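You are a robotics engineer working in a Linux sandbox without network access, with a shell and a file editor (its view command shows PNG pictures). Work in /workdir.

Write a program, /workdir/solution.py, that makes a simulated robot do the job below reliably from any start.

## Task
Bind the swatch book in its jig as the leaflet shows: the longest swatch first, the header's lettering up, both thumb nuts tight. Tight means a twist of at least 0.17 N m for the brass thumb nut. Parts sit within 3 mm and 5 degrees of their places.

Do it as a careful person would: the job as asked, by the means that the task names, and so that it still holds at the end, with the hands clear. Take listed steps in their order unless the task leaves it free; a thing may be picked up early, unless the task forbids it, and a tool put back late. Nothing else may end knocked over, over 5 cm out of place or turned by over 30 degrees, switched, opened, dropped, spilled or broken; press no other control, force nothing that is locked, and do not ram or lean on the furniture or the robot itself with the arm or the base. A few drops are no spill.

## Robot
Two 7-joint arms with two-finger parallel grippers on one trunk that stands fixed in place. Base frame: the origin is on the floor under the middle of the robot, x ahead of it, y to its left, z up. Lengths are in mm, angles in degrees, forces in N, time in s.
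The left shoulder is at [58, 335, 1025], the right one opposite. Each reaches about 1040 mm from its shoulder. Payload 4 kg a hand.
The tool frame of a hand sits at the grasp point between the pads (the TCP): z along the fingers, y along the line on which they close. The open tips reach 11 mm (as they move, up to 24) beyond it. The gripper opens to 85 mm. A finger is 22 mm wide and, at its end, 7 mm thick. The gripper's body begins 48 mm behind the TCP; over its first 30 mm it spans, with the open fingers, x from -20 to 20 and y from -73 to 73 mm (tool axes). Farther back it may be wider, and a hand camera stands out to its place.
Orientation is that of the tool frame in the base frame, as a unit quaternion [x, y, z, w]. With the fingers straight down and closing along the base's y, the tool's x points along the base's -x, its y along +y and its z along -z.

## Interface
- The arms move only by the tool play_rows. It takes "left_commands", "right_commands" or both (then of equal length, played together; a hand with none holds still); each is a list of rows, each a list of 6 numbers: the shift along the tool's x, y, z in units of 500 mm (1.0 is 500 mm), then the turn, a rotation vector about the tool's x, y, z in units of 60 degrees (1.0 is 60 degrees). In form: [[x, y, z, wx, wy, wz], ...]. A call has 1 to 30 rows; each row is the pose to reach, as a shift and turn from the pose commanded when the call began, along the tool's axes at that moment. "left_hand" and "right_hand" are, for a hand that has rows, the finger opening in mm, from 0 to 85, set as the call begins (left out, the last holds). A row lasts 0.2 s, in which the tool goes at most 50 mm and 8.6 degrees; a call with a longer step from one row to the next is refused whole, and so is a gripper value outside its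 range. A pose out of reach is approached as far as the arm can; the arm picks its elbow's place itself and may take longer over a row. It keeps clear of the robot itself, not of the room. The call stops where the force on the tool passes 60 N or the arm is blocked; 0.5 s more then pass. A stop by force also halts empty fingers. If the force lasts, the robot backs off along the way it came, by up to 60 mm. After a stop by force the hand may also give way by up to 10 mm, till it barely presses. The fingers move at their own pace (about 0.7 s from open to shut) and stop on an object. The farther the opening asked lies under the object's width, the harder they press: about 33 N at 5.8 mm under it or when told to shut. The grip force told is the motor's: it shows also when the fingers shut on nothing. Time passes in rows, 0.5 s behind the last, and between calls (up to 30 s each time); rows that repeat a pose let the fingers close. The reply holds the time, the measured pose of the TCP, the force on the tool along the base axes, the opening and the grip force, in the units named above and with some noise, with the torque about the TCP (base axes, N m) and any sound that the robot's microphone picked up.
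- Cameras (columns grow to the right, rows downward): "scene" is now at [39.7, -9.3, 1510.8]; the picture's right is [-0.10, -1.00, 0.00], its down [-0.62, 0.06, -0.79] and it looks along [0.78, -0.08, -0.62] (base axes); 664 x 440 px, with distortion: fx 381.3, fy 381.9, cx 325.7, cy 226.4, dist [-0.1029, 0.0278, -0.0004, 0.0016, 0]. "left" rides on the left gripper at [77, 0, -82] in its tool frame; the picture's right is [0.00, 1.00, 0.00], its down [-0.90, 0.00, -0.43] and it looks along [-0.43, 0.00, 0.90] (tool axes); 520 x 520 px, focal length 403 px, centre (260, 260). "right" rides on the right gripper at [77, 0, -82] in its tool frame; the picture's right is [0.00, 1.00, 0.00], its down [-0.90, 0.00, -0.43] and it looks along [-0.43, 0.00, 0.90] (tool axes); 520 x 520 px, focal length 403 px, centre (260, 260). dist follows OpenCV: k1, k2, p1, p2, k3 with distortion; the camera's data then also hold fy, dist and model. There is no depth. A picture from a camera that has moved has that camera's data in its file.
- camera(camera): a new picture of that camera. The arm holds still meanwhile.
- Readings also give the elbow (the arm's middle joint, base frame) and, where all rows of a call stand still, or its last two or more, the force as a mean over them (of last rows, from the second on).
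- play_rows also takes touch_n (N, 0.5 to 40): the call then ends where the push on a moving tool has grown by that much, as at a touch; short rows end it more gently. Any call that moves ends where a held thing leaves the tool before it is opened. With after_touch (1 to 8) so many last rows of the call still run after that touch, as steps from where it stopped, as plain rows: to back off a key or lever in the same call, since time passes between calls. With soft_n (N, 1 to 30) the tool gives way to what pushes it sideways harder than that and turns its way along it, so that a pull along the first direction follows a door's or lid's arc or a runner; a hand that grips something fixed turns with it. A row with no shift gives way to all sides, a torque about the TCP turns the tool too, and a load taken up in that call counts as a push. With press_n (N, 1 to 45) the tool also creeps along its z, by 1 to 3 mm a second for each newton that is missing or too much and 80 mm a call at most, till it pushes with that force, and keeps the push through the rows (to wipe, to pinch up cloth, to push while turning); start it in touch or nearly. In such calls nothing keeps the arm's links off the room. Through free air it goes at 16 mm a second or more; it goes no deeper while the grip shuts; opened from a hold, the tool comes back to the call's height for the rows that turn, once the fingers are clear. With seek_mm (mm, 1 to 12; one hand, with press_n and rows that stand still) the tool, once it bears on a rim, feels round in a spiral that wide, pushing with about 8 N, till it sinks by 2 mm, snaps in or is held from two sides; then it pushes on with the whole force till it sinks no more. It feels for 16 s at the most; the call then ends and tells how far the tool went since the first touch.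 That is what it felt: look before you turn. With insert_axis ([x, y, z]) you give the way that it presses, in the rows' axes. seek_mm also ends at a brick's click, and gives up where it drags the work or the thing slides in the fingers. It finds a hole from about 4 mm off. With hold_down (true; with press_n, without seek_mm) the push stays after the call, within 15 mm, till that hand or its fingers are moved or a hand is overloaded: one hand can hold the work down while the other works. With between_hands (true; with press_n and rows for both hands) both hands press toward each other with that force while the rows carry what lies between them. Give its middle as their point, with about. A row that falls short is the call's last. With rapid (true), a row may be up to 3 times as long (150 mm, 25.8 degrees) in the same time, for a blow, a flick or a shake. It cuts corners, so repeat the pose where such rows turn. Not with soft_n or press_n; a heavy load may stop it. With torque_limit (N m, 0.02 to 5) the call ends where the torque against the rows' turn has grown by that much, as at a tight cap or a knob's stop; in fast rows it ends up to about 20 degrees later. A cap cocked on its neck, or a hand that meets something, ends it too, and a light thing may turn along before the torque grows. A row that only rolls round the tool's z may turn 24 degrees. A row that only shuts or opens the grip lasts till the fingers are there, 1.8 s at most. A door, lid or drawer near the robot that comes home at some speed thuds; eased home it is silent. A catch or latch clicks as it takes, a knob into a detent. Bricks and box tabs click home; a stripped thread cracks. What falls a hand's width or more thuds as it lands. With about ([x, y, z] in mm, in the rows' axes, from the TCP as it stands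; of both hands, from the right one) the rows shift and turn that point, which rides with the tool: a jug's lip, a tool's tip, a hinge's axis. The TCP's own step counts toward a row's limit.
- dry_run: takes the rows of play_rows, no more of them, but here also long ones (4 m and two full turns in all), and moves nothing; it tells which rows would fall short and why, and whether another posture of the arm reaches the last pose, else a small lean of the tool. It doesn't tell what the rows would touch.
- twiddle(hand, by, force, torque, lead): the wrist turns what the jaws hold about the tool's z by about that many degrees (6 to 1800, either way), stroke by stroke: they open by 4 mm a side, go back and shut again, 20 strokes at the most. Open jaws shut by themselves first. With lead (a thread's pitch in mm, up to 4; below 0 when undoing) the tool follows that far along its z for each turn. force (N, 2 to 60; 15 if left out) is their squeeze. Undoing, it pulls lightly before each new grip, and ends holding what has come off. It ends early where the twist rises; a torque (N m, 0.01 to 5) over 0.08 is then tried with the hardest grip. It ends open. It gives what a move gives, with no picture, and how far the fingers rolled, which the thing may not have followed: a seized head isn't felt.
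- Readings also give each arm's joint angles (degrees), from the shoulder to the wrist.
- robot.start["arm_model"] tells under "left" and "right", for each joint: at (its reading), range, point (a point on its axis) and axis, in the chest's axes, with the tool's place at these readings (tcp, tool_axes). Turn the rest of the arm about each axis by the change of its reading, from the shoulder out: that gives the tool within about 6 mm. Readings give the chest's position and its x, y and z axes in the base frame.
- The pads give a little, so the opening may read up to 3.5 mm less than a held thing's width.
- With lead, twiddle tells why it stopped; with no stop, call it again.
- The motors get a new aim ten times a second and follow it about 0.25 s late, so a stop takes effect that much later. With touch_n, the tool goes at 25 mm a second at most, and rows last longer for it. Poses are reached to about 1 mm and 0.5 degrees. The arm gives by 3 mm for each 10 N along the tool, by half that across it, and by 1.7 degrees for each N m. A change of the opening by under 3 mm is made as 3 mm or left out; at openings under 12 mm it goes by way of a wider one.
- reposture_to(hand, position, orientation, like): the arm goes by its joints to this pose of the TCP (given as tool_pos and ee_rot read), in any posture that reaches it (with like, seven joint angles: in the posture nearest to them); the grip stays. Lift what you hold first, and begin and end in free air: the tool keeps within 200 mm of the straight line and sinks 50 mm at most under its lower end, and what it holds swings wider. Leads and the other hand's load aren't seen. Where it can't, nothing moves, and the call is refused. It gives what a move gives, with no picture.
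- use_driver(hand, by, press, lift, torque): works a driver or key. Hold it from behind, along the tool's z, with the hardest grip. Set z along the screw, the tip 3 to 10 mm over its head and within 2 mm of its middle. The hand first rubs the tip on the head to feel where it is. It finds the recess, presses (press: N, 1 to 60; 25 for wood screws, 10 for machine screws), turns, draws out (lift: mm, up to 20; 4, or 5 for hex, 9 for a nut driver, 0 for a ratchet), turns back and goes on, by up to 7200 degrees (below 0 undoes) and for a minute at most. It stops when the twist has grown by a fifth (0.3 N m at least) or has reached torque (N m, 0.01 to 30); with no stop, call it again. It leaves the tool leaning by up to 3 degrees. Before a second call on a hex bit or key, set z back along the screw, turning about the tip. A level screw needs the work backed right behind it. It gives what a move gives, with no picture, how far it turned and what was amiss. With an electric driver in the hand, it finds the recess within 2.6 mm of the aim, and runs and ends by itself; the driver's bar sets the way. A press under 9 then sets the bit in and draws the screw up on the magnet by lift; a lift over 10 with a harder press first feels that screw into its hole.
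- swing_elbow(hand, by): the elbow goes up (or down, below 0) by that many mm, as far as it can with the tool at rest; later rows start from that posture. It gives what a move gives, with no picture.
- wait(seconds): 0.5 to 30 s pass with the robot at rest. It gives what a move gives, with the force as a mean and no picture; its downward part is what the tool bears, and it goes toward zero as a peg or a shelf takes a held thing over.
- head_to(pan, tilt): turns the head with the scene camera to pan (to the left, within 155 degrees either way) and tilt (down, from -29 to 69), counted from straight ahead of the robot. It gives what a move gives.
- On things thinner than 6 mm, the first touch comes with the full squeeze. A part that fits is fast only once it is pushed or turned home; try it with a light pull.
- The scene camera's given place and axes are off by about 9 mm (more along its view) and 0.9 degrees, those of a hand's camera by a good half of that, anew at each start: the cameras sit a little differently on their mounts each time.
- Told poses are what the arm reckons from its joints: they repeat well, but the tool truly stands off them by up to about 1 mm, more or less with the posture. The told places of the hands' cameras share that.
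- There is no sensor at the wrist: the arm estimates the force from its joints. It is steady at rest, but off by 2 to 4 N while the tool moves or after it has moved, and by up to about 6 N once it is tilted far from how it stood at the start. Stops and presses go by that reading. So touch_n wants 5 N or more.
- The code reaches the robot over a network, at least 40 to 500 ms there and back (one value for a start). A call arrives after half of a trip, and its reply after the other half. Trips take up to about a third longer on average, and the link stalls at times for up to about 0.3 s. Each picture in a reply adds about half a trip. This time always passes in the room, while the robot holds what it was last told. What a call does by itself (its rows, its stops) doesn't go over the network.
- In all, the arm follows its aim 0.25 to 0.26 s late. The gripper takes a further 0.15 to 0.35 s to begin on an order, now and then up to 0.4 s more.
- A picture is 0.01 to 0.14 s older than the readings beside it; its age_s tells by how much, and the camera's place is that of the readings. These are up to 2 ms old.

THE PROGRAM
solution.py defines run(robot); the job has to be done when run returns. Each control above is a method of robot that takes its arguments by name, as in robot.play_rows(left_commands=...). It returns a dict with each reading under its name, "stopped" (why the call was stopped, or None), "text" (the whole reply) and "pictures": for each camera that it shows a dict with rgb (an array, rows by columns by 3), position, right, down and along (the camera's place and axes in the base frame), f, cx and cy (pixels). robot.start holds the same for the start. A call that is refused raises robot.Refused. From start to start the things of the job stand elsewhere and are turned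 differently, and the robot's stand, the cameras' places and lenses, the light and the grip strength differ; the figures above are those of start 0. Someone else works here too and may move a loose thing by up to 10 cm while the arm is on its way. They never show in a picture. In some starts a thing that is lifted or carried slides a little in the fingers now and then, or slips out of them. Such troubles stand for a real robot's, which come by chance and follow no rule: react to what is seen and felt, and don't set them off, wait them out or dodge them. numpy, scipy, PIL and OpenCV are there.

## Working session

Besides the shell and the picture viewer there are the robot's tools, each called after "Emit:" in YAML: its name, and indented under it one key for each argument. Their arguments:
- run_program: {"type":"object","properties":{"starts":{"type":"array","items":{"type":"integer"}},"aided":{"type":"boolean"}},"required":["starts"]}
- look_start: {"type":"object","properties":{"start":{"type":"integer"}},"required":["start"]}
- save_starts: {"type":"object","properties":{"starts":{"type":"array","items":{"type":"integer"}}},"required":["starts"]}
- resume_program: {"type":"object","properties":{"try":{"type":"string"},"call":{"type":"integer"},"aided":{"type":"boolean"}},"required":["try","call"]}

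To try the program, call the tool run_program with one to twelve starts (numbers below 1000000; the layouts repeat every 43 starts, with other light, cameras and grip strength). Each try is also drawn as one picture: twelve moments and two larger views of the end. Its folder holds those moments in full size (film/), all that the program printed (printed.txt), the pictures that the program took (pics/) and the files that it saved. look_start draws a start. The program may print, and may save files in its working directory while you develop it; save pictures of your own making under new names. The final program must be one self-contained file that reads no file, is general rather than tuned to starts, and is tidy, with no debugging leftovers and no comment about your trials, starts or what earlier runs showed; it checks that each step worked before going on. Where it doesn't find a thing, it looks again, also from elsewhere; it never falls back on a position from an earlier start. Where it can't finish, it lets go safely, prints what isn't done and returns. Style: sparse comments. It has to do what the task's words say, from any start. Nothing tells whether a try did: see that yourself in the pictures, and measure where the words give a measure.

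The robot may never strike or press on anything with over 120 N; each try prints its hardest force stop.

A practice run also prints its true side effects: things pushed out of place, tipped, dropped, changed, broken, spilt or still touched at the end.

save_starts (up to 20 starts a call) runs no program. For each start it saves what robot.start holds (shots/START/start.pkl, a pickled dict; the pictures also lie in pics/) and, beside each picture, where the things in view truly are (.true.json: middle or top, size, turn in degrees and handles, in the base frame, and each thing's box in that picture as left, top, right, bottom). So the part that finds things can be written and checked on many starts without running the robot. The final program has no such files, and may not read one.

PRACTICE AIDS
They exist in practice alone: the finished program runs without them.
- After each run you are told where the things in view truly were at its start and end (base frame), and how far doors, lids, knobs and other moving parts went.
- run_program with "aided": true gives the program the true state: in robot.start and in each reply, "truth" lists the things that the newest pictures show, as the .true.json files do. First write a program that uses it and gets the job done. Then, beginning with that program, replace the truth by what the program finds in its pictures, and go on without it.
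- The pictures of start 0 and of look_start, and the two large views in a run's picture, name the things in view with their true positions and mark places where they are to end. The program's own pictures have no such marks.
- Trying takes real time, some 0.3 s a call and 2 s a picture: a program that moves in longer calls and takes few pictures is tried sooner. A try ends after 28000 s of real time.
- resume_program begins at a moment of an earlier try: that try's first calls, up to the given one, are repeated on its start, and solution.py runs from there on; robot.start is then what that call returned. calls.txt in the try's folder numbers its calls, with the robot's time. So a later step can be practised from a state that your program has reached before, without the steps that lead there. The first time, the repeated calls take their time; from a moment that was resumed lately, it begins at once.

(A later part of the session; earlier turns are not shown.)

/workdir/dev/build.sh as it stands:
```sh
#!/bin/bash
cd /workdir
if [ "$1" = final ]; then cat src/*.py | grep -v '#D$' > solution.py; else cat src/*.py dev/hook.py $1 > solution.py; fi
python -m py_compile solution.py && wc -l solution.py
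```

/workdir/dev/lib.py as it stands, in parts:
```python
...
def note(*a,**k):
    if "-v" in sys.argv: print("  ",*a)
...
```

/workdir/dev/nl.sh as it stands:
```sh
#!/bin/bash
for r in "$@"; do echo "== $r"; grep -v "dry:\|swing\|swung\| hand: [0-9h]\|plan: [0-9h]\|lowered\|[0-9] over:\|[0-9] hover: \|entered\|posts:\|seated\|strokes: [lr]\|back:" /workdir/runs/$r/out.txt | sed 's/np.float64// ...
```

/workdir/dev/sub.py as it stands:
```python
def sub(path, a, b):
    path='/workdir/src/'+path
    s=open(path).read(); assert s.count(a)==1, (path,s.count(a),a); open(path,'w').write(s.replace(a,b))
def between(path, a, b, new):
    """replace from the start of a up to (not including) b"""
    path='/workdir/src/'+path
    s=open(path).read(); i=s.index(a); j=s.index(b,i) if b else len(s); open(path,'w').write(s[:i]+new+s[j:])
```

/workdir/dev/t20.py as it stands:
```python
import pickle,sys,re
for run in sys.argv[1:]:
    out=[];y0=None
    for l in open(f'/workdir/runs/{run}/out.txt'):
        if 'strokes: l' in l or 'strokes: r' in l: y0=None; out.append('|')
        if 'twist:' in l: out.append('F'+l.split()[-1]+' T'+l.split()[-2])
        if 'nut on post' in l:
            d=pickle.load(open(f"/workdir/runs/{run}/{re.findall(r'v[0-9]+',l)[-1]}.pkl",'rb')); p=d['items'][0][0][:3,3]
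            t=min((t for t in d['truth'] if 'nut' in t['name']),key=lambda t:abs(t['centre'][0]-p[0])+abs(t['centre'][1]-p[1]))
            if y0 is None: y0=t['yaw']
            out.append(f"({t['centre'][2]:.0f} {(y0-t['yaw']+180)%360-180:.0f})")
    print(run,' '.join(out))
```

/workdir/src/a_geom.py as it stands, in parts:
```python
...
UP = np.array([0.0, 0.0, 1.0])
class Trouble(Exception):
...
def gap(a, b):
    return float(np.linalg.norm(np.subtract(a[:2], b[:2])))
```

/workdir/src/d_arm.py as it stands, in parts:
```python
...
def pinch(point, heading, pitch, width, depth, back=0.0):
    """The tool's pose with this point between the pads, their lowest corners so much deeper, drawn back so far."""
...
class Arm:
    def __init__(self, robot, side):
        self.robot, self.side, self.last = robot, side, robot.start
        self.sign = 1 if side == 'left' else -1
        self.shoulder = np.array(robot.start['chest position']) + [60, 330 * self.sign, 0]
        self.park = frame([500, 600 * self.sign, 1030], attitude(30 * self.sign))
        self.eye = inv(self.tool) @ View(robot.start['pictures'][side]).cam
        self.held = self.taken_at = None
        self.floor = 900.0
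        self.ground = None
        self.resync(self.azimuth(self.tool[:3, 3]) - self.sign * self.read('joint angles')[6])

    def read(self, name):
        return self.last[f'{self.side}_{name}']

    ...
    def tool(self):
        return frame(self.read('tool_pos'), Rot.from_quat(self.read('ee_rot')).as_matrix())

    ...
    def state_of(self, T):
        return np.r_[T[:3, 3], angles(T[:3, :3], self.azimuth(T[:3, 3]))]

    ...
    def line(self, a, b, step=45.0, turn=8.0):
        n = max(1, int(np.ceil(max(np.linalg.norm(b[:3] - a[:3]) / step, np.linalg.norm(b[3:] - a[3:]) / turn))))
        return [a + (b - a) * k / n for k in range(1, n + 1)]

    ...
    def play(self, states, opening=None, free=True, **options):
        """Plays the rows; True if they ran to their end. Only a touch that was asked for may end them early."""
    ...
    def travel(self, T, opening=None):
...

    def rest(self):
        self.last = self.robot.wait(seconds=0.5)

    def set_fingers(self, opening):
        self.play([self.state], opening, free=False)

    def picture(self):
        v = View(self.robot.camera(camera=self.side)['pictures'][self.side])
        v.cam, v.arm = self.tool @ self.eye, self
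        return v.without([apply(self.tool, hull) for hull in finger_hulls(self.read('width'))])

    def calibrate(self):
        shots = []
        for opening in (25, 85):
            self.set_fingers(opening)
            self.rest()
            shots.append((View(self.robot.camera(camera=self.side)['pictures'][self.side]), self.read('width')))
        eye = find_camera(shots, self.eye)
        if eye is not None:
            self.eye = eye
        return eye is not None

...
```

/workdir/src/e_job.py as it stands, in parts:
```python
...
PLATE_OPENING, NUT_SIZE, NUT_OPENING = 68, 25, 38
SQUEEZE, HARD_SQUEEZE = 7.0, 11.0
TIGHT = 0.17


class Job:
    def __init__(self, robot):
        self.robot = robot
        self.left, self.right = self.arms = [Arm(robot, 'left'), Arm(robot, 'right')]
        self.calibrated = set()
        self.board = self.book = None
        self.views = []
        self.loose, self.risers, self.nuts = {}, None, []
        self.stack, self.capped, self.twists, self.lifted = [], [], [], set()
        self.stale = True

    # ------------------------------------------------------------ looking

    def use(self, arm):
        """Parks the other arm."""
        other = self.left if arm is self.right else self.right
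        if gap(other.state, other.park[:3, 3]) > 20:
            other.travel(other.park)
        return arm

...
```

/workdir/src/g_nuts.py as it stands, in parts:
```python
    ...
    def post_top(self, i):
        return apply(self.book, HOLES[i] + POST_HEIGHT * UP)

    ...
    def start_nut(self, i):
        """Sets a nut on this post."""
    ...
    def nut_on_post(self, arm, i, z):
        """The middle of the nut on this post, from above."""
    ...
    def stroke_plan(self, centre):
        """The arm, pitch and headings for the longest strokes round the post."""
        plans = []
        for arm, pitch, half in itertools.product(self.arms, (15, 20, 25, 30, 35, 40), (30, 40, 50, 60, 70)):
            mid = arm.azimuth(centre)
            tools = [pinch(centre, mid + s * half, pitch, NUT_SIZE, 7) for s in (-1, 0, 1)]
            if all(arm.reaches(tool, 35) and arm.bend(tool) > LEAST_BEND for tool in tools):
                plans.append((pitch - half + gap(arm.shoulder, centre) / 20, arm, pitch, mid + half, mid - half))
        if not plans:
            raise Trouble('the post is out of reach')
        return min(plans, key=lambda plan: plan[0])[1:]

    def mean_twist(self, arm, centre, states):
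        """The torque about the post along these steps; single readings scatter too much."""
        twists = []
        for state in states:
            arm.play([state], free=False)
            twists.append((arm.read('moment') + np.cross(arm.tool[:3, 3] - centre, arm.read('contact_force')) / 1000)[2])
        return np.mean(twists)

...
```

```bash
cd /workdir && for d in runs/019_*; do echo -n "$d: "; head -c 60 $d/printed.txt | head -1; done; grep -l "force" runs/01[78]*/out.txt runs/02[0-6]*/out.txt; for d in runs/017* runs/018* runs/020* runs/026*; do echo $d; cut -c1-200 $d/out.txt | head -8; done
```

```text
runs/019_start1: 28.0 25.7
runs/019_start11: 29.7 30.2
runs/019_start12: 20.4 21.3
runs/019_start16: 27.7 19.9
runs/019_start18: 35.2 35.6
runs/019_start19: 30.2 41.8
runs/019_start2: 34.2 30.8
runs/019_start3: 22.2 20.4
runs/019_start45: 13.4 16.4
runs/019_start5: 32.8 32.2
runs/019_start7: 32.0 30.8
runs/019_start8: 43.2 42.4
runs/018_start45/out.txt
runs/025_start8/out.txt
runs/017_start45
3 t0 start: [679.5  -83.5  822.2   21.56  -0.36  -0.05] [-90.0, -173.0, -29.0]
30 t830 own: 18.50 18.60 [-0.08 -0.04 -0.06  0.   -0.02 -0.15 -0.07 -0.18 -0.02 -0.09  0.01  0.1   0.04] [-90.0, 118.0, -29.0]
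57 t861 own: 18.50 18.60 [-0.03 -0.01  0.13  0.    0.07  0.11  0.01  0.11 -0.01  0.07 -0.02  0.11 -0.22] [-91.0, 115.0, -29.0]
84 t891 own: 0 22.60 [-0.04 -0.11  0.25  0.14  0.1   0.12  0.02 -0.02  0.1  -0.03 -0.01  0.07 -0.12] [-91.0, 112.0, -29.0]
92 t906 limit: 0.10 0.04 0.10 0.01 -19.73 [] [-91.0, 111.0, -29.0]
100 t916 limit: 0.18 -0.15 -0.03 0.03 15.05 ['stopped in row 3 (right hand): the torque grew by the amount asked; the commanded pose is now the measured one'] [-91.0, 112.0, -29.0]
108 t926 limit: 0.22 -0.09 -0.05 0.01 14.33 ['stopped in row 4 (right hand): the torque grew by the amount asked; the commanded pose is now the measured one'] [-90.0, 112.0, -29.0]
111 t933 twiddle: 15 ['fingers rolled: 15.0', 'strokes: 1'] [-91.0, 112.0, -29.0]
runs/018_start45
3 t0 start: [679.5  -83.5  822.2   21.56  -0.36  -0.05] -173.00
4 t806 text: time: 805.6left_tool_pos: [500.3, 600.2, 1030.4]left_ee_rot: [0.966, 0.259, 0.0, 0.0]left_contact_force: [0.6, -0.3, 1.2]left_mean force: [0.47, -0.3, 1.17]left_moment: [-0.05, 0.19, 0.01
12 t835 long waits: [-0.15 -0.12 -0.16 -0.15 -0.17 -0.17 -0.16 -0.14]
53 t872 open series: -0.035+-0.013 (sd 0.079)
137 t960 own: 18.50 (18.2, 24.5) moving 0.015+-0.013 (sd 0.084) [-0.05 -0.    0.04  0.08] held -0.069+-0.004 (sd 0.019) open -0.044+-0.002 (sd 0.011) 117.00
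221 t1049 own: 18.50 (17.6, 24.8) moving 0.102+-0.013 (sd 0.085) [0.08 0.12 0.08 0.13] held 0.011+-0.003 (sd 0.014) open -0.010+-0.002 (sd 0.009) 115.00
305 t1137 own: 12 (22.6, 24.8) moving 0.175+-0.015 (sd 0.098) [0.17 0.16 0.16 0.22] held 0.174+-0.007 (sd 0.030) open 0.160+-0.002 (sd 0.007) 110.00
389 t1225 own: 12 (22.6, 24.8) moving 0.209+-0.013 (sd 0.083) [0.21 0.2  0.2  0.23] held 0.105+-0.006 (sd 0.025) open 0.181+-0.002 (sd 0.009) 106.00
runs/020_start18
3 t0 start: left [679.9   76.   820.4  -22.37  -0.34  -0.07] [(-91.0, 788.0), (-29.0, 800.0), (179.0, 752.0)]
44 t685 open series: 0.065+-0.006 (sd 0.039)
88 t728 own: 21.50 16.60 (22.6, 24.9) moving 0.176+-0.009 (sd 0.055) [0.17 0.17 0.2  0.16] [(-91.0, 788.0), (-32.0, 800.0), (179.0, 752.0)]
132 t770 own: 20 17.30 (18.8, 24.9) moving 0.153+-0.008 (sd 0.051) [0.12 0.18 0.14 0.17] [(-91.0, 788.0), (-34.0, 800.0), (179.0, 752.0)]
176 t814 own: 18.50 24.50 (24.5, 24.4) moving 0.207+-0.011 (sd 0.068) [0.24 0.23 0.21 0.15] [(-91.0, 788.0), (-37.0, 800.0), (179.0, 752.0)]
220 t856 own: 12 44.20 (43.2, 24.9) moving 0.307+-0.014 (sd 0.091) [0.35 0.26 0.38 0.25] [(-91.0, 788.0), (-45.0, 800.0), (179.0, 752.0)]
264 t901 own: 12 43.20 (43.3, 24.9) moving 0.268+-0.014 (sd 0.089) [0.31 0.27 0.27 0.22] [(-91.0, 788.0), (-52.0, 800.0), (179.0, 752.0)]
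269 t911 stroke: 0 [(-91.0, 788.0), (-53.0, 800.0), (179.0, 752.0)]
runs/026_start45
28 t837 push: 22.80 -1/0.0/0.6 -2/0.0/2.1 -3/0.0/3.5 -4/0.0/4.7 -5/0.0/6.1 -6/0.0/7.5 -7/-0.1/8.9 -8/-0.1/10.1 -9/-0.1/11.6 -10/-0.3/12.4 -11/-1.1/12.9 -12/-2.2/13.6 -13/-3.1/13.5 -14/-3.8/13.7 -15/-4
38 t847 push: 22.20 -3/-0.1/3.9 -6/-0.1/7.5 -9/-0.1/11.6 -12/-1.9/13.5 -15/-4.3/13.1
161 t1036 limits: 38 [(0.1, 3), (0.15, 2), (0.2, 1), (0.25, 0), (0.3, 0)] [(-90.0, 788.0), (112.0, 800.0), (-29.0, 800.0)]
306 t1289 limits: 14 [(0.25, 5), (0.3, 4), (0.35, 5), (0.4, 1), (0.5, 0), (0.6, 0)] [(-91.0, 788.0), (102.0, 800.0), (-29.0, 800.0)]
```

```bash
cd /workdir && cp -r src src_025 && cd dev && python - <<'EOF'
from sub import *
between('g_nuts.py', '    def mean_twist(', None, '''    def slip_twist(self, arm, states):
        """The twist at which the pads slip along these steps. The reading is far off, but the twist in it fades at rest."""
        fades = []
        for state in states:
            arm.play([state], free=False)
            moment = arm.read('moment')[2]
            arm.rest(2.5)
            fades.append(moment - arm.read('moment')[2])
        return np.mean(fades) / FADING_SHARE

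    def tighten(self, i):
        """Runs the nut down and turns on till the pads slip on it; notes the twist at which they do."""
        if i not in self.capped:
            self.turned[i] = 0
            self.start_nut(i)
        seated = self.book[2, 3] + self.height + 9
        arm, pitch, first, last = self.stroke_plan(self.post_top(i))
        mid, twists = (first + last) / 2, []
        note('strokes', arm.side, pitch, first, last, [a.strength for a in self.arms])  #D

        def height():
            return seated + max(THREAD_TURNS - self.turned[i] / 360, 0)

        def grip(heading, lift=0.0):
            return arm.state_of(pinch(np.r_[centre, height() + lift], heading, pitch, NUT_SIZE, 7))

        def arc(a, b, turn):
            return [grip(h) for h in np.linspace(a, b, int(abs(b - a) / turn) + 2)[1:]]

        def take_hold():
            arm.play(arc(arm.state[3], first, 16.0), rapid=True)
            arm.set_fingers(NUT_SIZE - arm.hard_squeeze)
            if abs(arm.read('width') - NUT_SIZE) > 3:
                raise Trouble('the fingers missed the nut')
            arm.hard_squeeze *= NUT_FORCE / max(arm.read('finger_force'), NUT_FORCE)

        centre = self.post_top(i)[:2]
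        self.use(arm).travel(pinch(np.r_[centre, height() + 30], mid, pitch, NUT_SIZE, 7), 60)
        seen = self.nut_on_post(arm, i, height())
        home = centre = seen[:2]
        for _ in range(12):
            # The strokes drag the book about in its jig; aiming off by as much brings it back.
            centre = home + np.clip(centre - seen[:2], -1.5, 1.5)
            arm.play(arm.line(arm.state, grip(first, 30)), NUT_OPENING)
            arm.play(arm.line(arm.state, grip(first), 6.0))
            to_go = (THREAD_TURNS + 1.2) * 360 - self.turned[i]
            strokes = int(np.clip(np.ceil(to_go / (first - last)), 4, 8))
            for _ in range(strokes):
                take_hold()
                self.turned[i] += first - last
                arm.play(arc(first, last, 8.0), free=False)
                arm.set_fingers(NUT_OPENING)
            if strokes * (first - last) >= to_go:
                take_hold()
                twists.append(self.slip_twist(arm, arc(first, last, 7.5)))
                note('twist', arm.hard_squeeze, twists[-1], arm.read('finger_force'))  #D
                arm.set_fingers(NUT_OPENING)
            arm.play(arc(arm.state[3], mid, 8.0))
            arm.play(arm.line(arm.state, grip(mid, 30), 10.0), 60)
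            seen = self.nut_on_post(arm, i, height())
            felt = [twist for twist in twists if twist > TIGHT / 2]
            if seen[2] < seated + 3 and felt and (np.mean(felt) > 1.4 * TIGHT or len(felt) == 3):
                self.twists.append(np.mean(felt))
                return
        raise Trouble('the nut did not come tight')

''')
sub('g_nuts.py', "plans.append((pitch - half + gap(arm.shoulder, centre) / 20, arm, pitch, mid + half, mid - half))",
 "weakness = 8 * max(25 - arm.strength, 0)\n                plans.append((pitch - half + gap(arm.shoulder, centre) / 20 + weakness, arm, pitch, mid + half, mid - half))")
sub('g_nuts.py', '"""The arm, pitch and headings for the longest strokes round the post."""', '"""The arm, pitch and headings for long, strong strokes round the post."""')
sub('e_job.py', "SQUEEZE, HARD_SQUEEZE = 7.0, 11.0\nTIGHT = 0.17\n", "SQUEEZE, NUT_FORCE = 7.0, 40.0\nTHREAD_TURNS, TIGHT, FADING_SHARE = 6, 0.17, 0.45\n")
sub('e_job.py', "        self.stale = True\n\n    # ------------------------------------------------------------ looking", "        self.turned = [0, 0]\n        self.stale = True\n\n    # ------------------------------------------------------------ looking")
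sub('d_arm.py', "    def rest(self):\n        self.last = self.robot.wait(seconds=0.5)", "    def rest(self, seconds=0.5):\n        self.last = self.robot.wait(seconds=seconds)")
sub('d_arm.py', "        self.ground = None\n", "        self.ground = None\n        self.strength, self.hard_squeeze = 0.0, 12.0\n")
sub('d_arm.py', "        shots = []\n", '''        """Tries the strength of the grip, and finds the camera's place from the look of the fingers."""
        self.set_fingers(0)
        self.rest()
        self.strength, shots = self.read('finger_force'), []
''')
EOF
cd .. && dev/build.sh
```

```text
1589 solution.py
```

Emit:
run_program:
  starts: [45,12,8,2]
  aided: true

```text
start 45: the program ran to its end; ended at 1645 s after 851 calls; force stops 0; side effects: none; picture: runs/028_start45/film.png
truly, at the start (base frame, mm): blue linen swatch middle [650.0, 145.0, 763.0], turned -180.0 degrees; cream linen swatch middle [650.0, -315.0, 763.0], turned -180.0 degrees; red linen swatch middle [650.0, 55.0, 763.0], turned -180.0 degrees; yellow linen swatch middle [650.0, -405.0, 763.0], turned -180.0 degrees; walnut header middle [570.0, -80.0, 764.0], turned -90.0 degrees; brass thumb nut middle [550.0, -153.0, 759.0], turned 86.0 degrees; brass thumb nut middle [536.0, 20.0, 759.0], turned -35.0 degrees; binding jig middle [650.0, -130.0, 750.0], turned -90.0 degrees; swatch book back middle [680.0, -130.0, 778.0], turned -90.0 degrees
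truly, at the end (base frame, mm): blue linen swatch middle [679.0, -121.0, 763.0], turned -91.0 degrees; cream linen swatch middle [679.0, -103.0, 769.0], turned -91.0 degrees; red linen swatch middle [679.0, -86.0, 775.0], turned -91.0 degrees; yellow linen swatch middle [680.0, -69.0, 781.0], turned -91.0 degrees; walnut header middle [680.0, -54.0, 788.0], turned -92.0 degrees; brass thumb nut middle [680.0, -83.0, 800.0], turned 104.0 degrees; brass thumb nut middle [680.0, -26.0, 800.0], turned -61.0 degrees; seat foam middle [830.0, 550.0, 772.0]; bare seat pad middle [830.0, 550.0, 747.0], turned -94.0 degrees
The swatch book is bound; the nuts took 0.16 and 0.14 N m.
Not sure: the fingers slip on a nut before it is felt to be tight.

start 12: the program ran to its end; ended at 1293 s after 715 calls; force stops 0; side effects: none; picture: runs/028_start12/film.png
truly, at the start (base frame, mm): blue linen swatch middle [650.0, 95.0, 763.0], turned -180.0 degrees; cream linen swatch middle [650.0, -365.0, 763.0], turned -180.0 degrees; red linen swatch middle [650.0, 5.0, 763.0], turned -180.0 degrees; yellow linen swatch middle [650.0, -455.0, 763.0], turned -180.0 degrees; walnut header middle [570.0, -130.0, 764.0], turned -90.0 degrees; brass thumb nut middle [522.0, -206.0, 759.0], turned -172.0 degrees; brass thumb nut middle [522.0, -402.0, 759.0], turned -175.0 degrees; binding jig middle [650.0, -180.0, 750.0], turned -90.0 degrees; swatch book back middle [680.0, -180.0, 778.0], turned -90.0 degrees
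truly, at the end (base frame, mm): blue linen swatch middle [680.0, -171.0, 763.0], turned -90.0 degrees; cream linen swatch middle [680.0, -153.0, 769.0], turned -90.0 degrees; red linen swatch middle [681.0, -135.0, 775.0], turned -91.0 degrees; yellow linen swatch middle [680.0, -118.0, 781.0], turned -90.0 degrees; walnut header middle [680.0, -103.0, 788.0], turned -90.0 degrees; brass thumb nut middle [681.0, -75.0, 800.0], turned 156.0 degrees; brass thumb nut middle [680.0, -132.0, 800.0], turned 177.0 degrees; loose thread middle [517.0, 524.0, 741.0]; seat foam middle [830.0, 500.0, 772.0]; bare seat pad middle [830.0, 500.0, 747.0], turned -94.0 degrees
The swatch book is bound; the nuts took 0.24 and 0.15 N m.
Not sure: the fingers slip on a nut before it is felt to be tight.

start 8: the program ran to its end; ended at 2303 s after 1275 calls; force stops 0; side effects: none; picture: runs/028_start8/film.png
truly, at the start (base frame, mm): blue linen swatch middle [750.0, 295.0, 763.0], turned 180.0 degrees; cream linen swatch middle [750.0, -165.0, 763.0], turned 180.0 degrees; red linen swatch middle [750.0, 205.0, 763.0], turned 180.0 degrees; yellow linen swatch middle [750.0, -255.0, 763.0], turned 180.0 degrees; walnut header middle [670.0, 70.0, 764.0], turned -90.0 degrees; brass thumb nut middle [782.0, -314.0, 759.0], turned 3.0 degrees; brass thumb nut middle [659.0, -38.0, 759.0], turned 38.0 degrees
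truly, at the end (base frame, mm): blue linen swatch middle [768.0, 41.0, 770.0], turned -91.0 degrees; cream linen swatch middle [769.0, 58.0, 776.0], turned -91.0 degrees; red linen swatch middle [769.0, 75.0, 782.0], turned -91.0 degrees; yellow linen swatch middle [770.0, 93.0, 788.0], turned -91.0 degrees; walnut header middle [770.0, 108.0, 795.0], turned -92.0 degrees; brass thumb nut middle [769.0, 79.0, 807.0], turned 141.0 degrees; brass thumb nut middle [770.0, 136.0, 807.0], turned -4.0 degrees
Not done: tighten the inner nut (the nut did not go onto the post).

start 2: the program ran to its end; ended at 2946 s after 1588 calls; force stops 0; side effects: none; picture: runs/028_start2/film.png
truly, at the start (base frame, mm): blue linen swatch middle [650.0, 145.0, 763.0], turned -180.0 degrees; cream linen swatch middle [650.0, -315.0, 763.0], turned -180.0 degrees; red linen swatch middle [650.0, 55.0, 763.0], turned -180.0 degrees; yellow linen swatch middle [650.0, -405.0, 763.0], turned -180.0 degrees; walnut header middle [570.0, -80.0, 764.0], turned -90.0 degrees; brass thumb nut middle [550.0, -153.0, 759.0], turned 86.0 degrees; brass thumb nut middle [536.0, 20.0, 759.0], turned -35.0 degrees; binding jig middle [650.0, -130.0, 750.0], turned -90.0 degrees; swatch book back middle [680.0, -130.0, 778.0], turned -90.0 degrees
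truly, at the end (base frame, mm): blue linen swatch middle [666.0, -124.0, 767.0], turned -95.0 degrees; cream linen swatch middle [667.0, -105.0, 772.0], turned -95.0 degrees; red linen swatch middle [669.0, -88.0, 778.0], turned -95.0 degrees; yellow linen swatch middle [671.0, -70.0, 783.0], turned -95.0 degrees; walnut header middle [672.0, -56.0, 790.0], turned -95.0 degrees; brass thumb nut middle [669.0, -84.0, 802.0], turned -160.0 degrees; brass thumb nut middle [675.0, -28.0, 800.0], turned -173.0 degrees; seat foam middle [830.0, 550.0, 772.0]; bare seat pad middle [830.0, 550.0, 747.0], turned -94.0 degrees
The swatch book is bound; the nuts took 0.14 and 0.10 N m.
Not sure: the fingers slip on a nut before it is felt to be tight.
```

```bash
cd /workdir && python dev/t20.py 028_start45 028_start12 028_start8 028_start2; dev/nl.sh 028_start8 | tail -n +2 | head -90
```

```text
028_start45 | (806 0) (803 40) (800 6) F22.60 T0.16 (800 13) F22.40 T0.17 (800 18) F22.40 T0.14 (800 23) | (806 0) (803 40) (800 14) F22.40 T0.12 (800 20) F22.70 T0.15 (800 25) F22.80 T0.15 (800 29)
028_start12 | (806 0) (803 40) (800 10) F25.80 T0.24 (800 19) | (806 0) (803 39) (800 14) F25.70 T0.18 (800 22) F26.30 T0.12 (800 28) F25.60 T0.15 (800 32)
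028_start8 | (806 0) (803 -121) (800 118) F33.80 T0.17 (800 19) F32.70 T0.14 (800 24) F32.70 T0.23 (800 28) | (806 0) (803 -119) (800 119) | (800 0) F34.40 T0.12 (800 42) | (800 0) F36.50 T0.10 (800 1) | (800 0) F37.10 T0.12 (800 1) F36.30 T0.08 (800 45) | (800 0) F36.30 T0.09 (800 0) F36.50 T0.14 (802 97) | (802 0) | (802 0)
028_start2 | (806 0) (803 38) (800 13) | (800 0) F38.90 T0.22 (800 22) F38.00 T0.15 (800 29) | (800 0) F38.40 T0.18 (800 6) | (800 0) F38.70 T0.18 (800 4) F38.40 T0.20 (800 7) | (800 0) F33.70 T0.13 (800 3) F34.40 T0.13 (800 6) | (800 0) F38.40 T0.14 (800 4) F37.60 T0.04 (800 119) F38.60 T0.13 (800 119) F38.80 T0.15 (800 119) | (808 0) (805 41) (802 79) F33.00 T0.13 (802 -68) F33.50 T0.09 (802 -68) F33.00 T0.06 (802 -68) F33.60 T0.09 (802 -68)
47 t72 survey {91: ([668.62, 69.23, 766.24, 0. , -0. , 90.01]), 155: ([781.09, 204.83, 765.26, -0. , 0. , -0.05]), 225: ([816.05, 
59 t96 stop: left ["stopped in row 11 (left hand): the force on the tool changed by as much as was asked; the commanded pose now l
236 t344 nut: (([658.15, -37.9 , 761. ]), (2.9995096073938092)) 0.90 [v33]
239 t353 nut plan: left [652.12 -37.9 780.03 0. 35. -0. ] [773.94 127.42 827. -15.86 35. 0. ] 38
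242 t361 nut hover: [ 0.45 -0.6 -0.48] 0.90 [v34]
250 t372 nut hand: [ 0.27 -0.03 0.73 -0.02 0.01 0. ] 0.99 [v35]
253 t374 nut hand: [ 0. 0.06 -0.16 -0.01 -0.13 -0. ] 0.88 [v36]
253 t374 tip: [779.49 125.37 803.97] 0.33539668 [v37]
253 t374 tip: [779.59 125.47 803.97] 0.9375335 [v38]
253 t374 post: [-0.24 -0.34 0.3 ] [779.5 125.43 804.27]
256 t377 nut hand: [ 0.01 0.04 -0.54 -0.01 0. -0. ] 0.94 [v39]
270 t391 nut over: [-0.04 0.02 2.3 ] [-15.92 35.2 -0.06]
272 t394 feel: 0 2.10
274 t396 nut down: 4.20 [0.6, 2.4, 0.7]
280 t402 nut on post: [-0.06 0.07 45.84] 0.95 [v40]
318 t485 nut on post: [-0. 0.92 43.88] 0.91 [v41]
356 t573 nut on post: [ 0.19 -0.43 41.37] 0.93 [v42]
418 t706 twist: 5.76 0.17 33.80
423 t712 nut on post: [ 0.61 1.2 40.74] 0.90 [v43]
477 t830 twist: 5.76 0.14 32.70
482 t836 nut on post: [-1.55 -0.42 40.4 ] 0.95 [v44]
536 t949 twist: 5.76 0.23 32.70
541 t955 nut on post: [ 0.64 -0.88 40.81] 0.91 [v45]
548 t970 nut: (([ 780.53, -313.52, 761.23]), (3.311559612909889)) 0.87 [v46]
549 t970 nut plan: right [ 775.71 -317.57 778.76 40. 35. 0. ] [774.2 65.39 825.8 28.96 35. 0. ] 38
551 t974 nut hover: [-0.05 -0.43 -0.54] 0.84 [v47]
560 t987 nut hand: [-0.43 -0.03 -0.29 0. 0.09 -0. ] 0.90 [v48]
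563 t990 nut hand: [-0.36 -0.01 3.16 0.01 -0.27 0. ] 0.88 [v49]
563 t990 tip: [779.06 69.08 804.27] 0.4803182 [v50]
563 t990 tip: [779.11 68.68 804.27] 0.73880994 [v51]
563 t990 post: [-0.51 0.53 -1.1 ] [779.2 68.96 803.17]
566 t992 nut hand: [ 0.36 -0.02 -3.88 -0. 0. -0. ] 0.94 [v52]
580 t1007 nut over: [0.03 0. 1.7 ] [28.99 35.17 0.09]
582 t1010 feel: 0 2.30
584 t1012 nut down: 4.80 [0.5, -0.3, 0.3]
593 t1028 nut on post: [ 0.06 -0.24 47.69] 0.91 [v53]
631 t1116 nut on post: [ 0.26 0.15 45.08] 0.95 [v54]
669 t1205 nut on post: [ 0.77 0.23 41.87] 0.88 [v55]
686 t1246 stop: left ['stopped in row 16 (left hand): the held thing left the tool; the commanded pose is now the measured one']
686 t1246 TROUBLE: stopped in row 16 (left hand): the held thing left the tool; the commanded pose is now the measured one
695 t1259 nut on post: [ 1.09 0.77 41.46] 0.89 [v56]
749 t1373 twist: 5.76 0.12 34.40
754 t1380 nut on post: [-1.28 1.94 41.51] 0.87 [v57]
759 t1388 stop: left ['stopped in row 8 (left hand): the held thing left the tool; the commanded pose is now the measured one']
759 t1388 TROUBLE: stopped in row 8 (left hand): the held thing left the tool; the commanded pose is now the measured one
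768 t1398 nut on post: [ 0.02 0.78 41.05] 0.86 [v58]
822 t1513 twist: 5.76 0.10 36.50
827 t1518 nut on post: [-1.7 1.63 41.85] 0.86 [v59]
832 t1528 stop: left ['stopped in row 13 (left hand): the held thing left the tool; the commanded pose is now the measured one']
832 t1528 TROUBLE: stopped in row 13 (left hand): the held thing left the tool; the commanded pose is now the measured one
841 t1540 nut on post: [ 0.81 1.11 41.24] 0.85 [v60]
895 t1652 twist: 5.76 0.12 37.10
900 t1658 nut on post: [-1.63 1.14 41.07] 0.85 [v61]
954 t1770 twist: 5.76 0.08 36.30
959 t1776 nut on post: [ 0.96 1.23 41.14] 0.88 [v62]
964 t1788 stop: left ['stopped in row 16 (left hand): the held thing left the tool; the commanded pose is now the measured one']
964 t1788 TROUBLE: stopped in row 16 (left hand): the held thing left the tool; the commanded pose is now the measured one
973 t1798 nut on post: [ 2.03 1.31 41.51] 0.88 [v63]
1027 t1913 twist: 5.76 0.09 36.30
1032 t1919 nut on post: [-0.03 1.48 40.9 ] 0.83 [v64]
1086 t2033 twist: 5.76 0.14 36.50
1091 t2040 nut on post: [ 3.18 5.16 44.9 ] 0.88 [v65]
1096 t2053 stop: left ['stopped in row 16 (left hand): the held thing left the tool; the commanded pose is now the measured one']
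1096 t2053 TROUBLE: stopped in row 16 (left hand): the held thing left the tool; the commanded pose is now the measured one
1105 t2065 nut on post: [ 5.52 3.32 45.15] 0.92 [v66]
1118 t2096 stop: left ['stopped in row 14 (left hand): the held thing left the tool; the commanded pose is now the measured one']
1118 t2096 TROUBLE: stopped in row 14 (left hand): the held thing left the tool; the commanded pose is now the measured one
1127 t2107 nut on post: [ 1.37 4.24 47.19] 0.37 [v67]
1127 t2107 TROUBLE: the nut is not on its post
1148 t2134 survey {} [([767.16, 145.35, 801.97]), ([749.5 , 47.44, 773.97]), ([766.3 , 76.74, 801.97])]
1154 t2147 nut: (([767.62, 79.5 , 804.14]), (3.1409822636113214)) 0.80 [v68]
1155 t2147 nut plan: left [761.7 81.65 821.67 -20. 35. 0. ] [773.28 71.11 824.7 -19.96 35. 0. ] 38
1157 t2154 nut hover: [-0.12 -0.18 -0.39] 0.81 [v69]
1165 t2164 nut hand: [-0.13 -0.07 -1.21 0. 1.39 -0. ] 0.90 [v70]
1168 t2166 nut hand: [-0.01 -0.07 0.12 0. 0.12 -0. ] 0.92 [v71]
1168 t2166 tip: [783.9 64.26 803.17] 0.010511017 [v72]
1168 t2166 tip: [779.8 66.86 803.17] 0.003916454 [v73]
1171 t2169 nut hand: [-0.01 -0.08 0.19 0. 0.11 -0. ] 0.91 [v74]
1174 t2171 nut hand: [ 0. -0.07 -0.1 0. -0.05 0. ] 0.92 [v75]
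1174 t2171 tip: [773.7 61.71 803.17] 0.0072322087 [v76]
1174 t2171 tip: [777.25 69.81 803.17] 0.0036517773 [v77]
1177 t2174 nut hand: [-0. -0.07 -0. 0. 0.01 0. ] 0.91 [v78]
1180 t2176 nut hand: [-0. -0.06 0. 0. 0.02 -0. ] 0.92 [v79]
1180 t2176 tip: [783.1 69.56 803.17] 0.009361684 [v80]
1180 t2176 tip: [781.4 67.26 803.17] 0.0037296833 [v81]
1183 t2179 nut hand: [ 0. -0.06 -0.04 0. -0.01 0. ] 0.91 [v82]
1186 t2181 nut hand: [-0. -0.05 -0.06 0. 0.02 0. ] 0.92 [v83]
1186 t2181 tip: [776. 73.21 803.17] 0.012026653 [v84]
1186 t2181 tip: [778.45 62.21 803.17] 0.0034336527 [v85]
1189 t2184 nut hand: [-0. -0.05 -0.05 0. 0.01 -0. ] 0.90 [v86]
```

View /workdir/runs/028_start8/film.png

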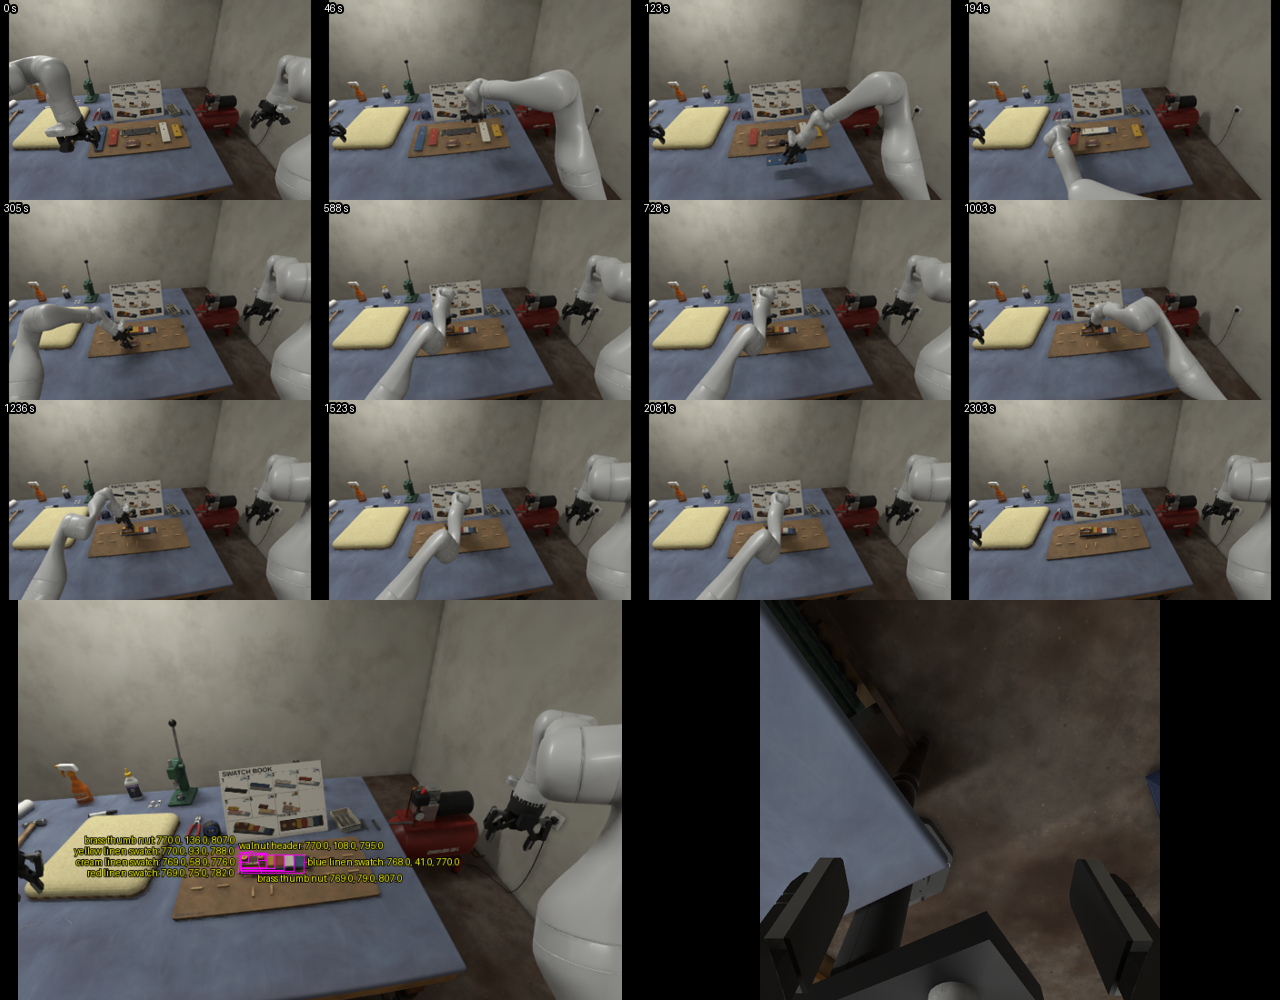

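```bash
cd /workdir && dev/nl.sh 028_start2 | grep -v "nut hand\|tip:" | tail -n +2 | head -90 | cut -c1-110; grep -h "strokes: [lr]" runs/028_start*/out.txt | cut -c1-100 | uniq -f2 | head -20; grep -c SOUND runs/028*/out.txt
```

```text
48 t75 survey {155: ([682.26, 55.04, 764.85, 0. , 0. , -0.03]), 225: ([717.34, 145.17, 765.86, -0. , 0. , -0.0
211 t287 nut: (([536.13, 20.24, 759.05]), (1.036090892631353)) 0.90 [v32]
214 t297 nut plan: right [530.19 21.28 778.07 -10. 35. 0. ] [672.96 -23.33 826.11 -13.73 35. 0. ] 38
218 t306 nut hover: [-1.21 -1.08 -0.38] 0.89 [v33]
229 t319 post: [ 0.05 -0.69 0.7 ] [678.87 -25.45 803.78]
253 t343 nut over: [0.83 0.24 1.6 ] [-13.8 34.56 0.21]
255 t345 feel: 0 2.40
257 t348 nut down: 4.30 [0.2, -0.5, -1.5]
263 t354 nut on post: [ 0.08 0.15 46.49] 0.99 [v39]
301 t440 nut on post: [-0.44 0.5 43.64] 0.88 [v40]
339 t527 nut on post: [-0.87 -1.56 41.7 ] 0.92 [v41]
344 t537 stop: right ['stopped in row 14 (right hand): the held thing left the tool; the commanded pose is now
344 t537 TROUBLE: stopped in row 14 (right hand): the held thing left the tool; the commanded pose is now the 
353 t548 nut on post: [-0.56 1.28 40.49] 0.91 [v42]
411 t666 twist: 10.00 0.22 38.90
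416 t672 nut on post: [-1.67 -0.1 40.68] 0.90 [v43]
474 t792 twist: 10.00 0.15 38.00
479 t799 nut on post: [-1.71 0.46 40.58] 0.90 [v44]
492 t828 stop: right ['stopped in row 12 (right hand): the held thing left the tool; the commanded pose is now
492 t828 TROUBLE: stopped in row 12 (right hand): the held thing left the tool; the commanded pose is now the 
501 t838 nut on post: [-1.11 2.64 40.13] 0.90 [v45]
559 t959 twist: 10.00 0.18 38.40
564 t965 nut on post: [-2.03 1.36 40.45] 0.86 [v46]
581 t1006 stop: right ['stopped in row 14 (right hand): the held thing left the tool; the commanded pose is no
581 t1006 TROUBLE: stopped in row 14 (right hand): the held thing left the tool; the commanded pose is now the
590 t1017 nut on post: [-2. 3.21 40.48] 0.83 [v47]
648 t1138 twist: 10.00 0.18 38.70
653 t1144 nut on post: [-2.58 2.61 40.67] 0.88 [v48]
711 t1264 twist: 10.00 0.20 38.40
716 t1270 nut on post: [-2.71 2.09 41.05] 0.88 [v49]
721 t1280 stop: right ['stopped in row 13 (right hand): the held thing left the tool; the commanded pose is no
721 t1280 TROUBLE: stopped in row 13 (right hand): the held thing left the tool; the commanded pose is now the
730 t1289 nut on post: [-2.14 4.04 40.92] 0.84 [v50]
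788 t1409 twist: 10.00 0.13 33.70
793 t1416 nut on post: [-2.74 3.22 40.93] 0.89 [v51]
851 t1535 twist: 10.00 0.13 34.40
856 t1541 nut on post: [-3.14 3.05 40.65] 0.83 [v52]
861 t1551 stop: right ['stopped in row 14 (right hand): the held thing left the tool; the commanded pose is no
861 t1551 TROUBLE: stopped in row 14 (right hand): the held thing left the tool; the commanded pose is now the
870 t1561 nut on post: [-1.99 4.98 41.03] 0.91 [v53]
928 t1682 twist: 10.00 0.14 38.40
933 t1688 nut on post: [-3.22 4.05 41.2 ] 0.87 [v54]
991 t1808 twist: 10.00 0.04 37.60
996 t1814 nut on post: [-0.58 4.17 41.8 ] 0.92 [v55]
1054 t1936 twist: 10.00 0.13 38.60
1059 t1942 nut on post: [-3.09 4.67 42.27] 0.91 [v56]
1117 t2061 twist: 10.00 0.15 38.80
1122 t2067 nut on post: [-2.99 4.88 42.24] 0.91 [v57]
1143 t2103 survey {} [([ 543.36, -155.64, 761.08])]
1147 t2110 nut: (([ 543.48, -155.55, 760.02]), (0.9875869591001887)) 0.89 [v58]
1150 t2119 nut plan: left [ 542.44 -149.61 779.05 -80. 35. 0. ] [674.13 -79.11 826.81 -33.65 35. 0. ] 38
1154 t2128 nut hover: [ 1.14 0.51 -0.34] 0.97 [v59]
1177 t2153 post: [-9.15 -2.65 0. ] [669.99 -85.1 803.78]
1200 t2175 nut over: [0.02 0.1 2.2 ] [-54.29 37.7 0.02]
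1202 t2177 feel: 0 -0.10
1205 t2182 feel: 0.90 -0.10
1208 t2188 feel: 1.40 -0.10
1211 t2193 feel: 1.90 -0.10
1214 t2198 feel: 2.40 0.20
1216 t2200 nut down: 0.30 [0.0, 2.0, 8.5]
1223 t2207 post: [0.62 0.29 0. ] [670.61 -84.81 803.78]
1242 t2226 nut over: [-0.09 -0.12 2.2 ] [-34.27 35.38 -0.08]
1244 t2228 feel: 0 2.60
1246 t2230 nut down: 4.70 [0.8, 0.9, 2.5]
1256 t2248 nut on post: [-0.04 1.41 49.93] 0.90 [v78]
1294 t2338 nut on post: [-0.69 1.54 47.57] 0.93 [v79]
1332 t2429 nut on post: [ 0.39 1.69 44.61] 0.92 [v80]
1390 t2550 twist: 8.11 0.13 33.00
1395 t2555 nut on post: [ 0.92 1.65 44.84] 0.91 [v81]
1453 t2676 twist: 8.11 0.09 33.50
1458 t2682 nut on post: [ 0.15 1.93 44.97] 0.90 [v82]
1516 t2802 twist: 8.11 0.06 33.00
1521 t2808 nut on post: [-0.34 1.95 44.23] 0.92 [v83]
1579 t2929 twist: 8.11 0.09 33.60
1584 t2935 nut on post: [ 0.06 1.89 44.28] 0.91 [v84]
245 t326 strokes: right 15 92.37 -47.63 [20.8, 20.4]
440 t713 strokes: right 15 87.79 -52.21 [20.8, 20.4]
260 t351 strokes: right 15 96.21 -43.79 [33.4, 34.6]
1249 t2234 strokes: right 15 91.89 -48.11 [33.4, 34.6]
267 t383 strokes: right 15 96.18 -43.82 [13.1, 18.2]
576 t1038 strokes: right 15 91.76 -48.24 [13.1, 18.2]
277 t400 strokes: left 15 44.11 -75.89 [44.4, 44.0]
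587 t1015 strokes: left 25 40.04 -79.96 [44.4, 44.0]
runs/028_start12/out.txt:0
runs/028_start2/out.txt:0
runs/028_start45/out.txt:0
runs/028_start8/out.txt:0
```

```bash
cd /workdir && cat > dev/x_stop.py <<'EOF'
def _run(robot):
    st=dict(robot.start); st['pictures']={s:robot.camera(camera=s)['pictures'][s] for s in ('left','right')}; robot.start=st
    side=min(('left','right'),key=lambda s:st[s+'_tool_pos'][2])
    arm=Arm(robot,side); first=arm.state[3]; p=15
    c=arm.state[:3]-pinch(0*UP,first,p,25,7)[:3,3]
    def at(h,dz=0): return arm.state_of(pinch(c+dz*UP,h,p,25,7))
    def truth():
        robot.camera(camera=side); return [(t['name'][:5],*t['centre'],t['yaw']) for t in robot.truth if t['name'][:5] in('brass','walnu') and abs(t['centre'][0]-c[0])<30]
    def log(tag): note(tag,np.round(arm.state[3]),arm.tool[:3,3]-arm.state[:3],arm.read('width'),arm.read('finger_force'),arm.read('contact_force'),arm.last['stopped'],truth())
    note('c',c); log('start')
    def arc(a,b,t=8): return [at(h) for h in np.linspace(a,b,int(abs(b-a)/t)+2)[1:]]
    try: arm.play(arc(first,first-140),free=False)
    except Trouble as e: note('text',arm.last['text'].replace('\n',' | ')[-700:])
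    log('whole'); v=arm.picture(); note('pic',v=v,draw=[])
    arm.set_fingers(38); log('open')
    for rep in range(2):
        arm.play(arc(arm.state[3],first,16),rapid=True); arm.set_fingers(15); log('shut')
        for k in range(7):
            try: arm.play(arc(first-20*k,first-20*k-20),free=False)
            except Trouble: pass
            log('part')
        arm.set_fingers(38); log('open')
EOF
dev/build.sh dev/x_stop.py; sed -n 339,346p runs/028_start2/calls.txt
```

```text
1611 solution.py
339 527.1 s camera
340 529.6 s play_rows
341 531.2 s play_rows
342 531.9 s play_rows
343 533.1 s play_rows
344 536.6 s play_rows
345 537.7 s wait
346 538.8 s wait
```

Emit:
resume_program:
  try: "028_start2"
  call: 343
  aided: true

```text
start 2: the program ran to its end; ended at 570 s after 46 calls; force stops 0; side effects: none; picture: runs/029_start2/film.png
truly, at the start (base frame, mm): blue linen swatch middle [650.0, 145.0, 763.0], turned -180.0 degrees; cream linen swatch middle [650.0, -315.0, 763.0], turned -180.0 degrees; red linen swatch middle [650.0, 55.0, 763.0], turned -180.0 degrees; yellow linen swatch middle [650.0, -405.0, 763.0], turned -180.0 degrees; walnut header middle [570.0, -80.0, 764.0], turned -90.0 degrees; brass thumb nut middle [550.0, -153.0, 759.0], turned 86.0 degrees; brass thumb nut middle [536.0, 20.0, 759.0], turned -35.0 degrees; binding jig middle [650.0, -130.0, 750.0], turned -90.0 degrees; swatch book back middle [680.0, -130.0, 778.0], turned -90.0 degrees
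truly, at the end (base frame, mm): blue linen swatch middle [680.0, -122.0, 763.0], turned -91.0 degrees; cream linen swatch middle [680.0, -104.0, 769.0], turned -90.0 degrees; red linen swatch middle [680.0, -86.0, 775.0], turned -91.0 degrees; yellow linen swatch middle [680.0, -69.0, 781.0], turned -91.0 degrees; walnut header middle [680.0, -55.0, 788.0], turned -91.0 degrees; brass thumb nut middle [550.0, -153.0, 759.0], turned 87.0 degrees; brass thumb nut middle [681.0, -26.0, 800.0], turned -84.0 degrees; swatch book back middle [680.0, -131.0, 778.0], turned -91.0 degrees; binding jig middle [650.0, -130.0, 750.0], turned -90.0 degrees; loose thread middle [517.0, 574.0, 741.0]; loose thread middle [515.0, 678.0, 741.0]; swatch book leaflet middle [964.0, -138.0, 873.0], turned -90.0 degrees; tape measure middle [913.0, 156.0, 773.0], turned -72.0 degrees; pliers middle [902.0, 266.0, 748.0], turned 4.0 degrees; yellow air stapler magazine slide middle [314.0, 768.0, 762.0], slid to -0.0 (shut 0.0, open 110.0); blue-striped screwdriver middle [602.0, 876.0, 755.0], turned 25.0 degrees
truly, parts that move: yellow air stapler magazine slide slides from 0 (shut) to 110 (open) mm: -0 at the start, -0 to -0 on the way, -0 at the end
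```

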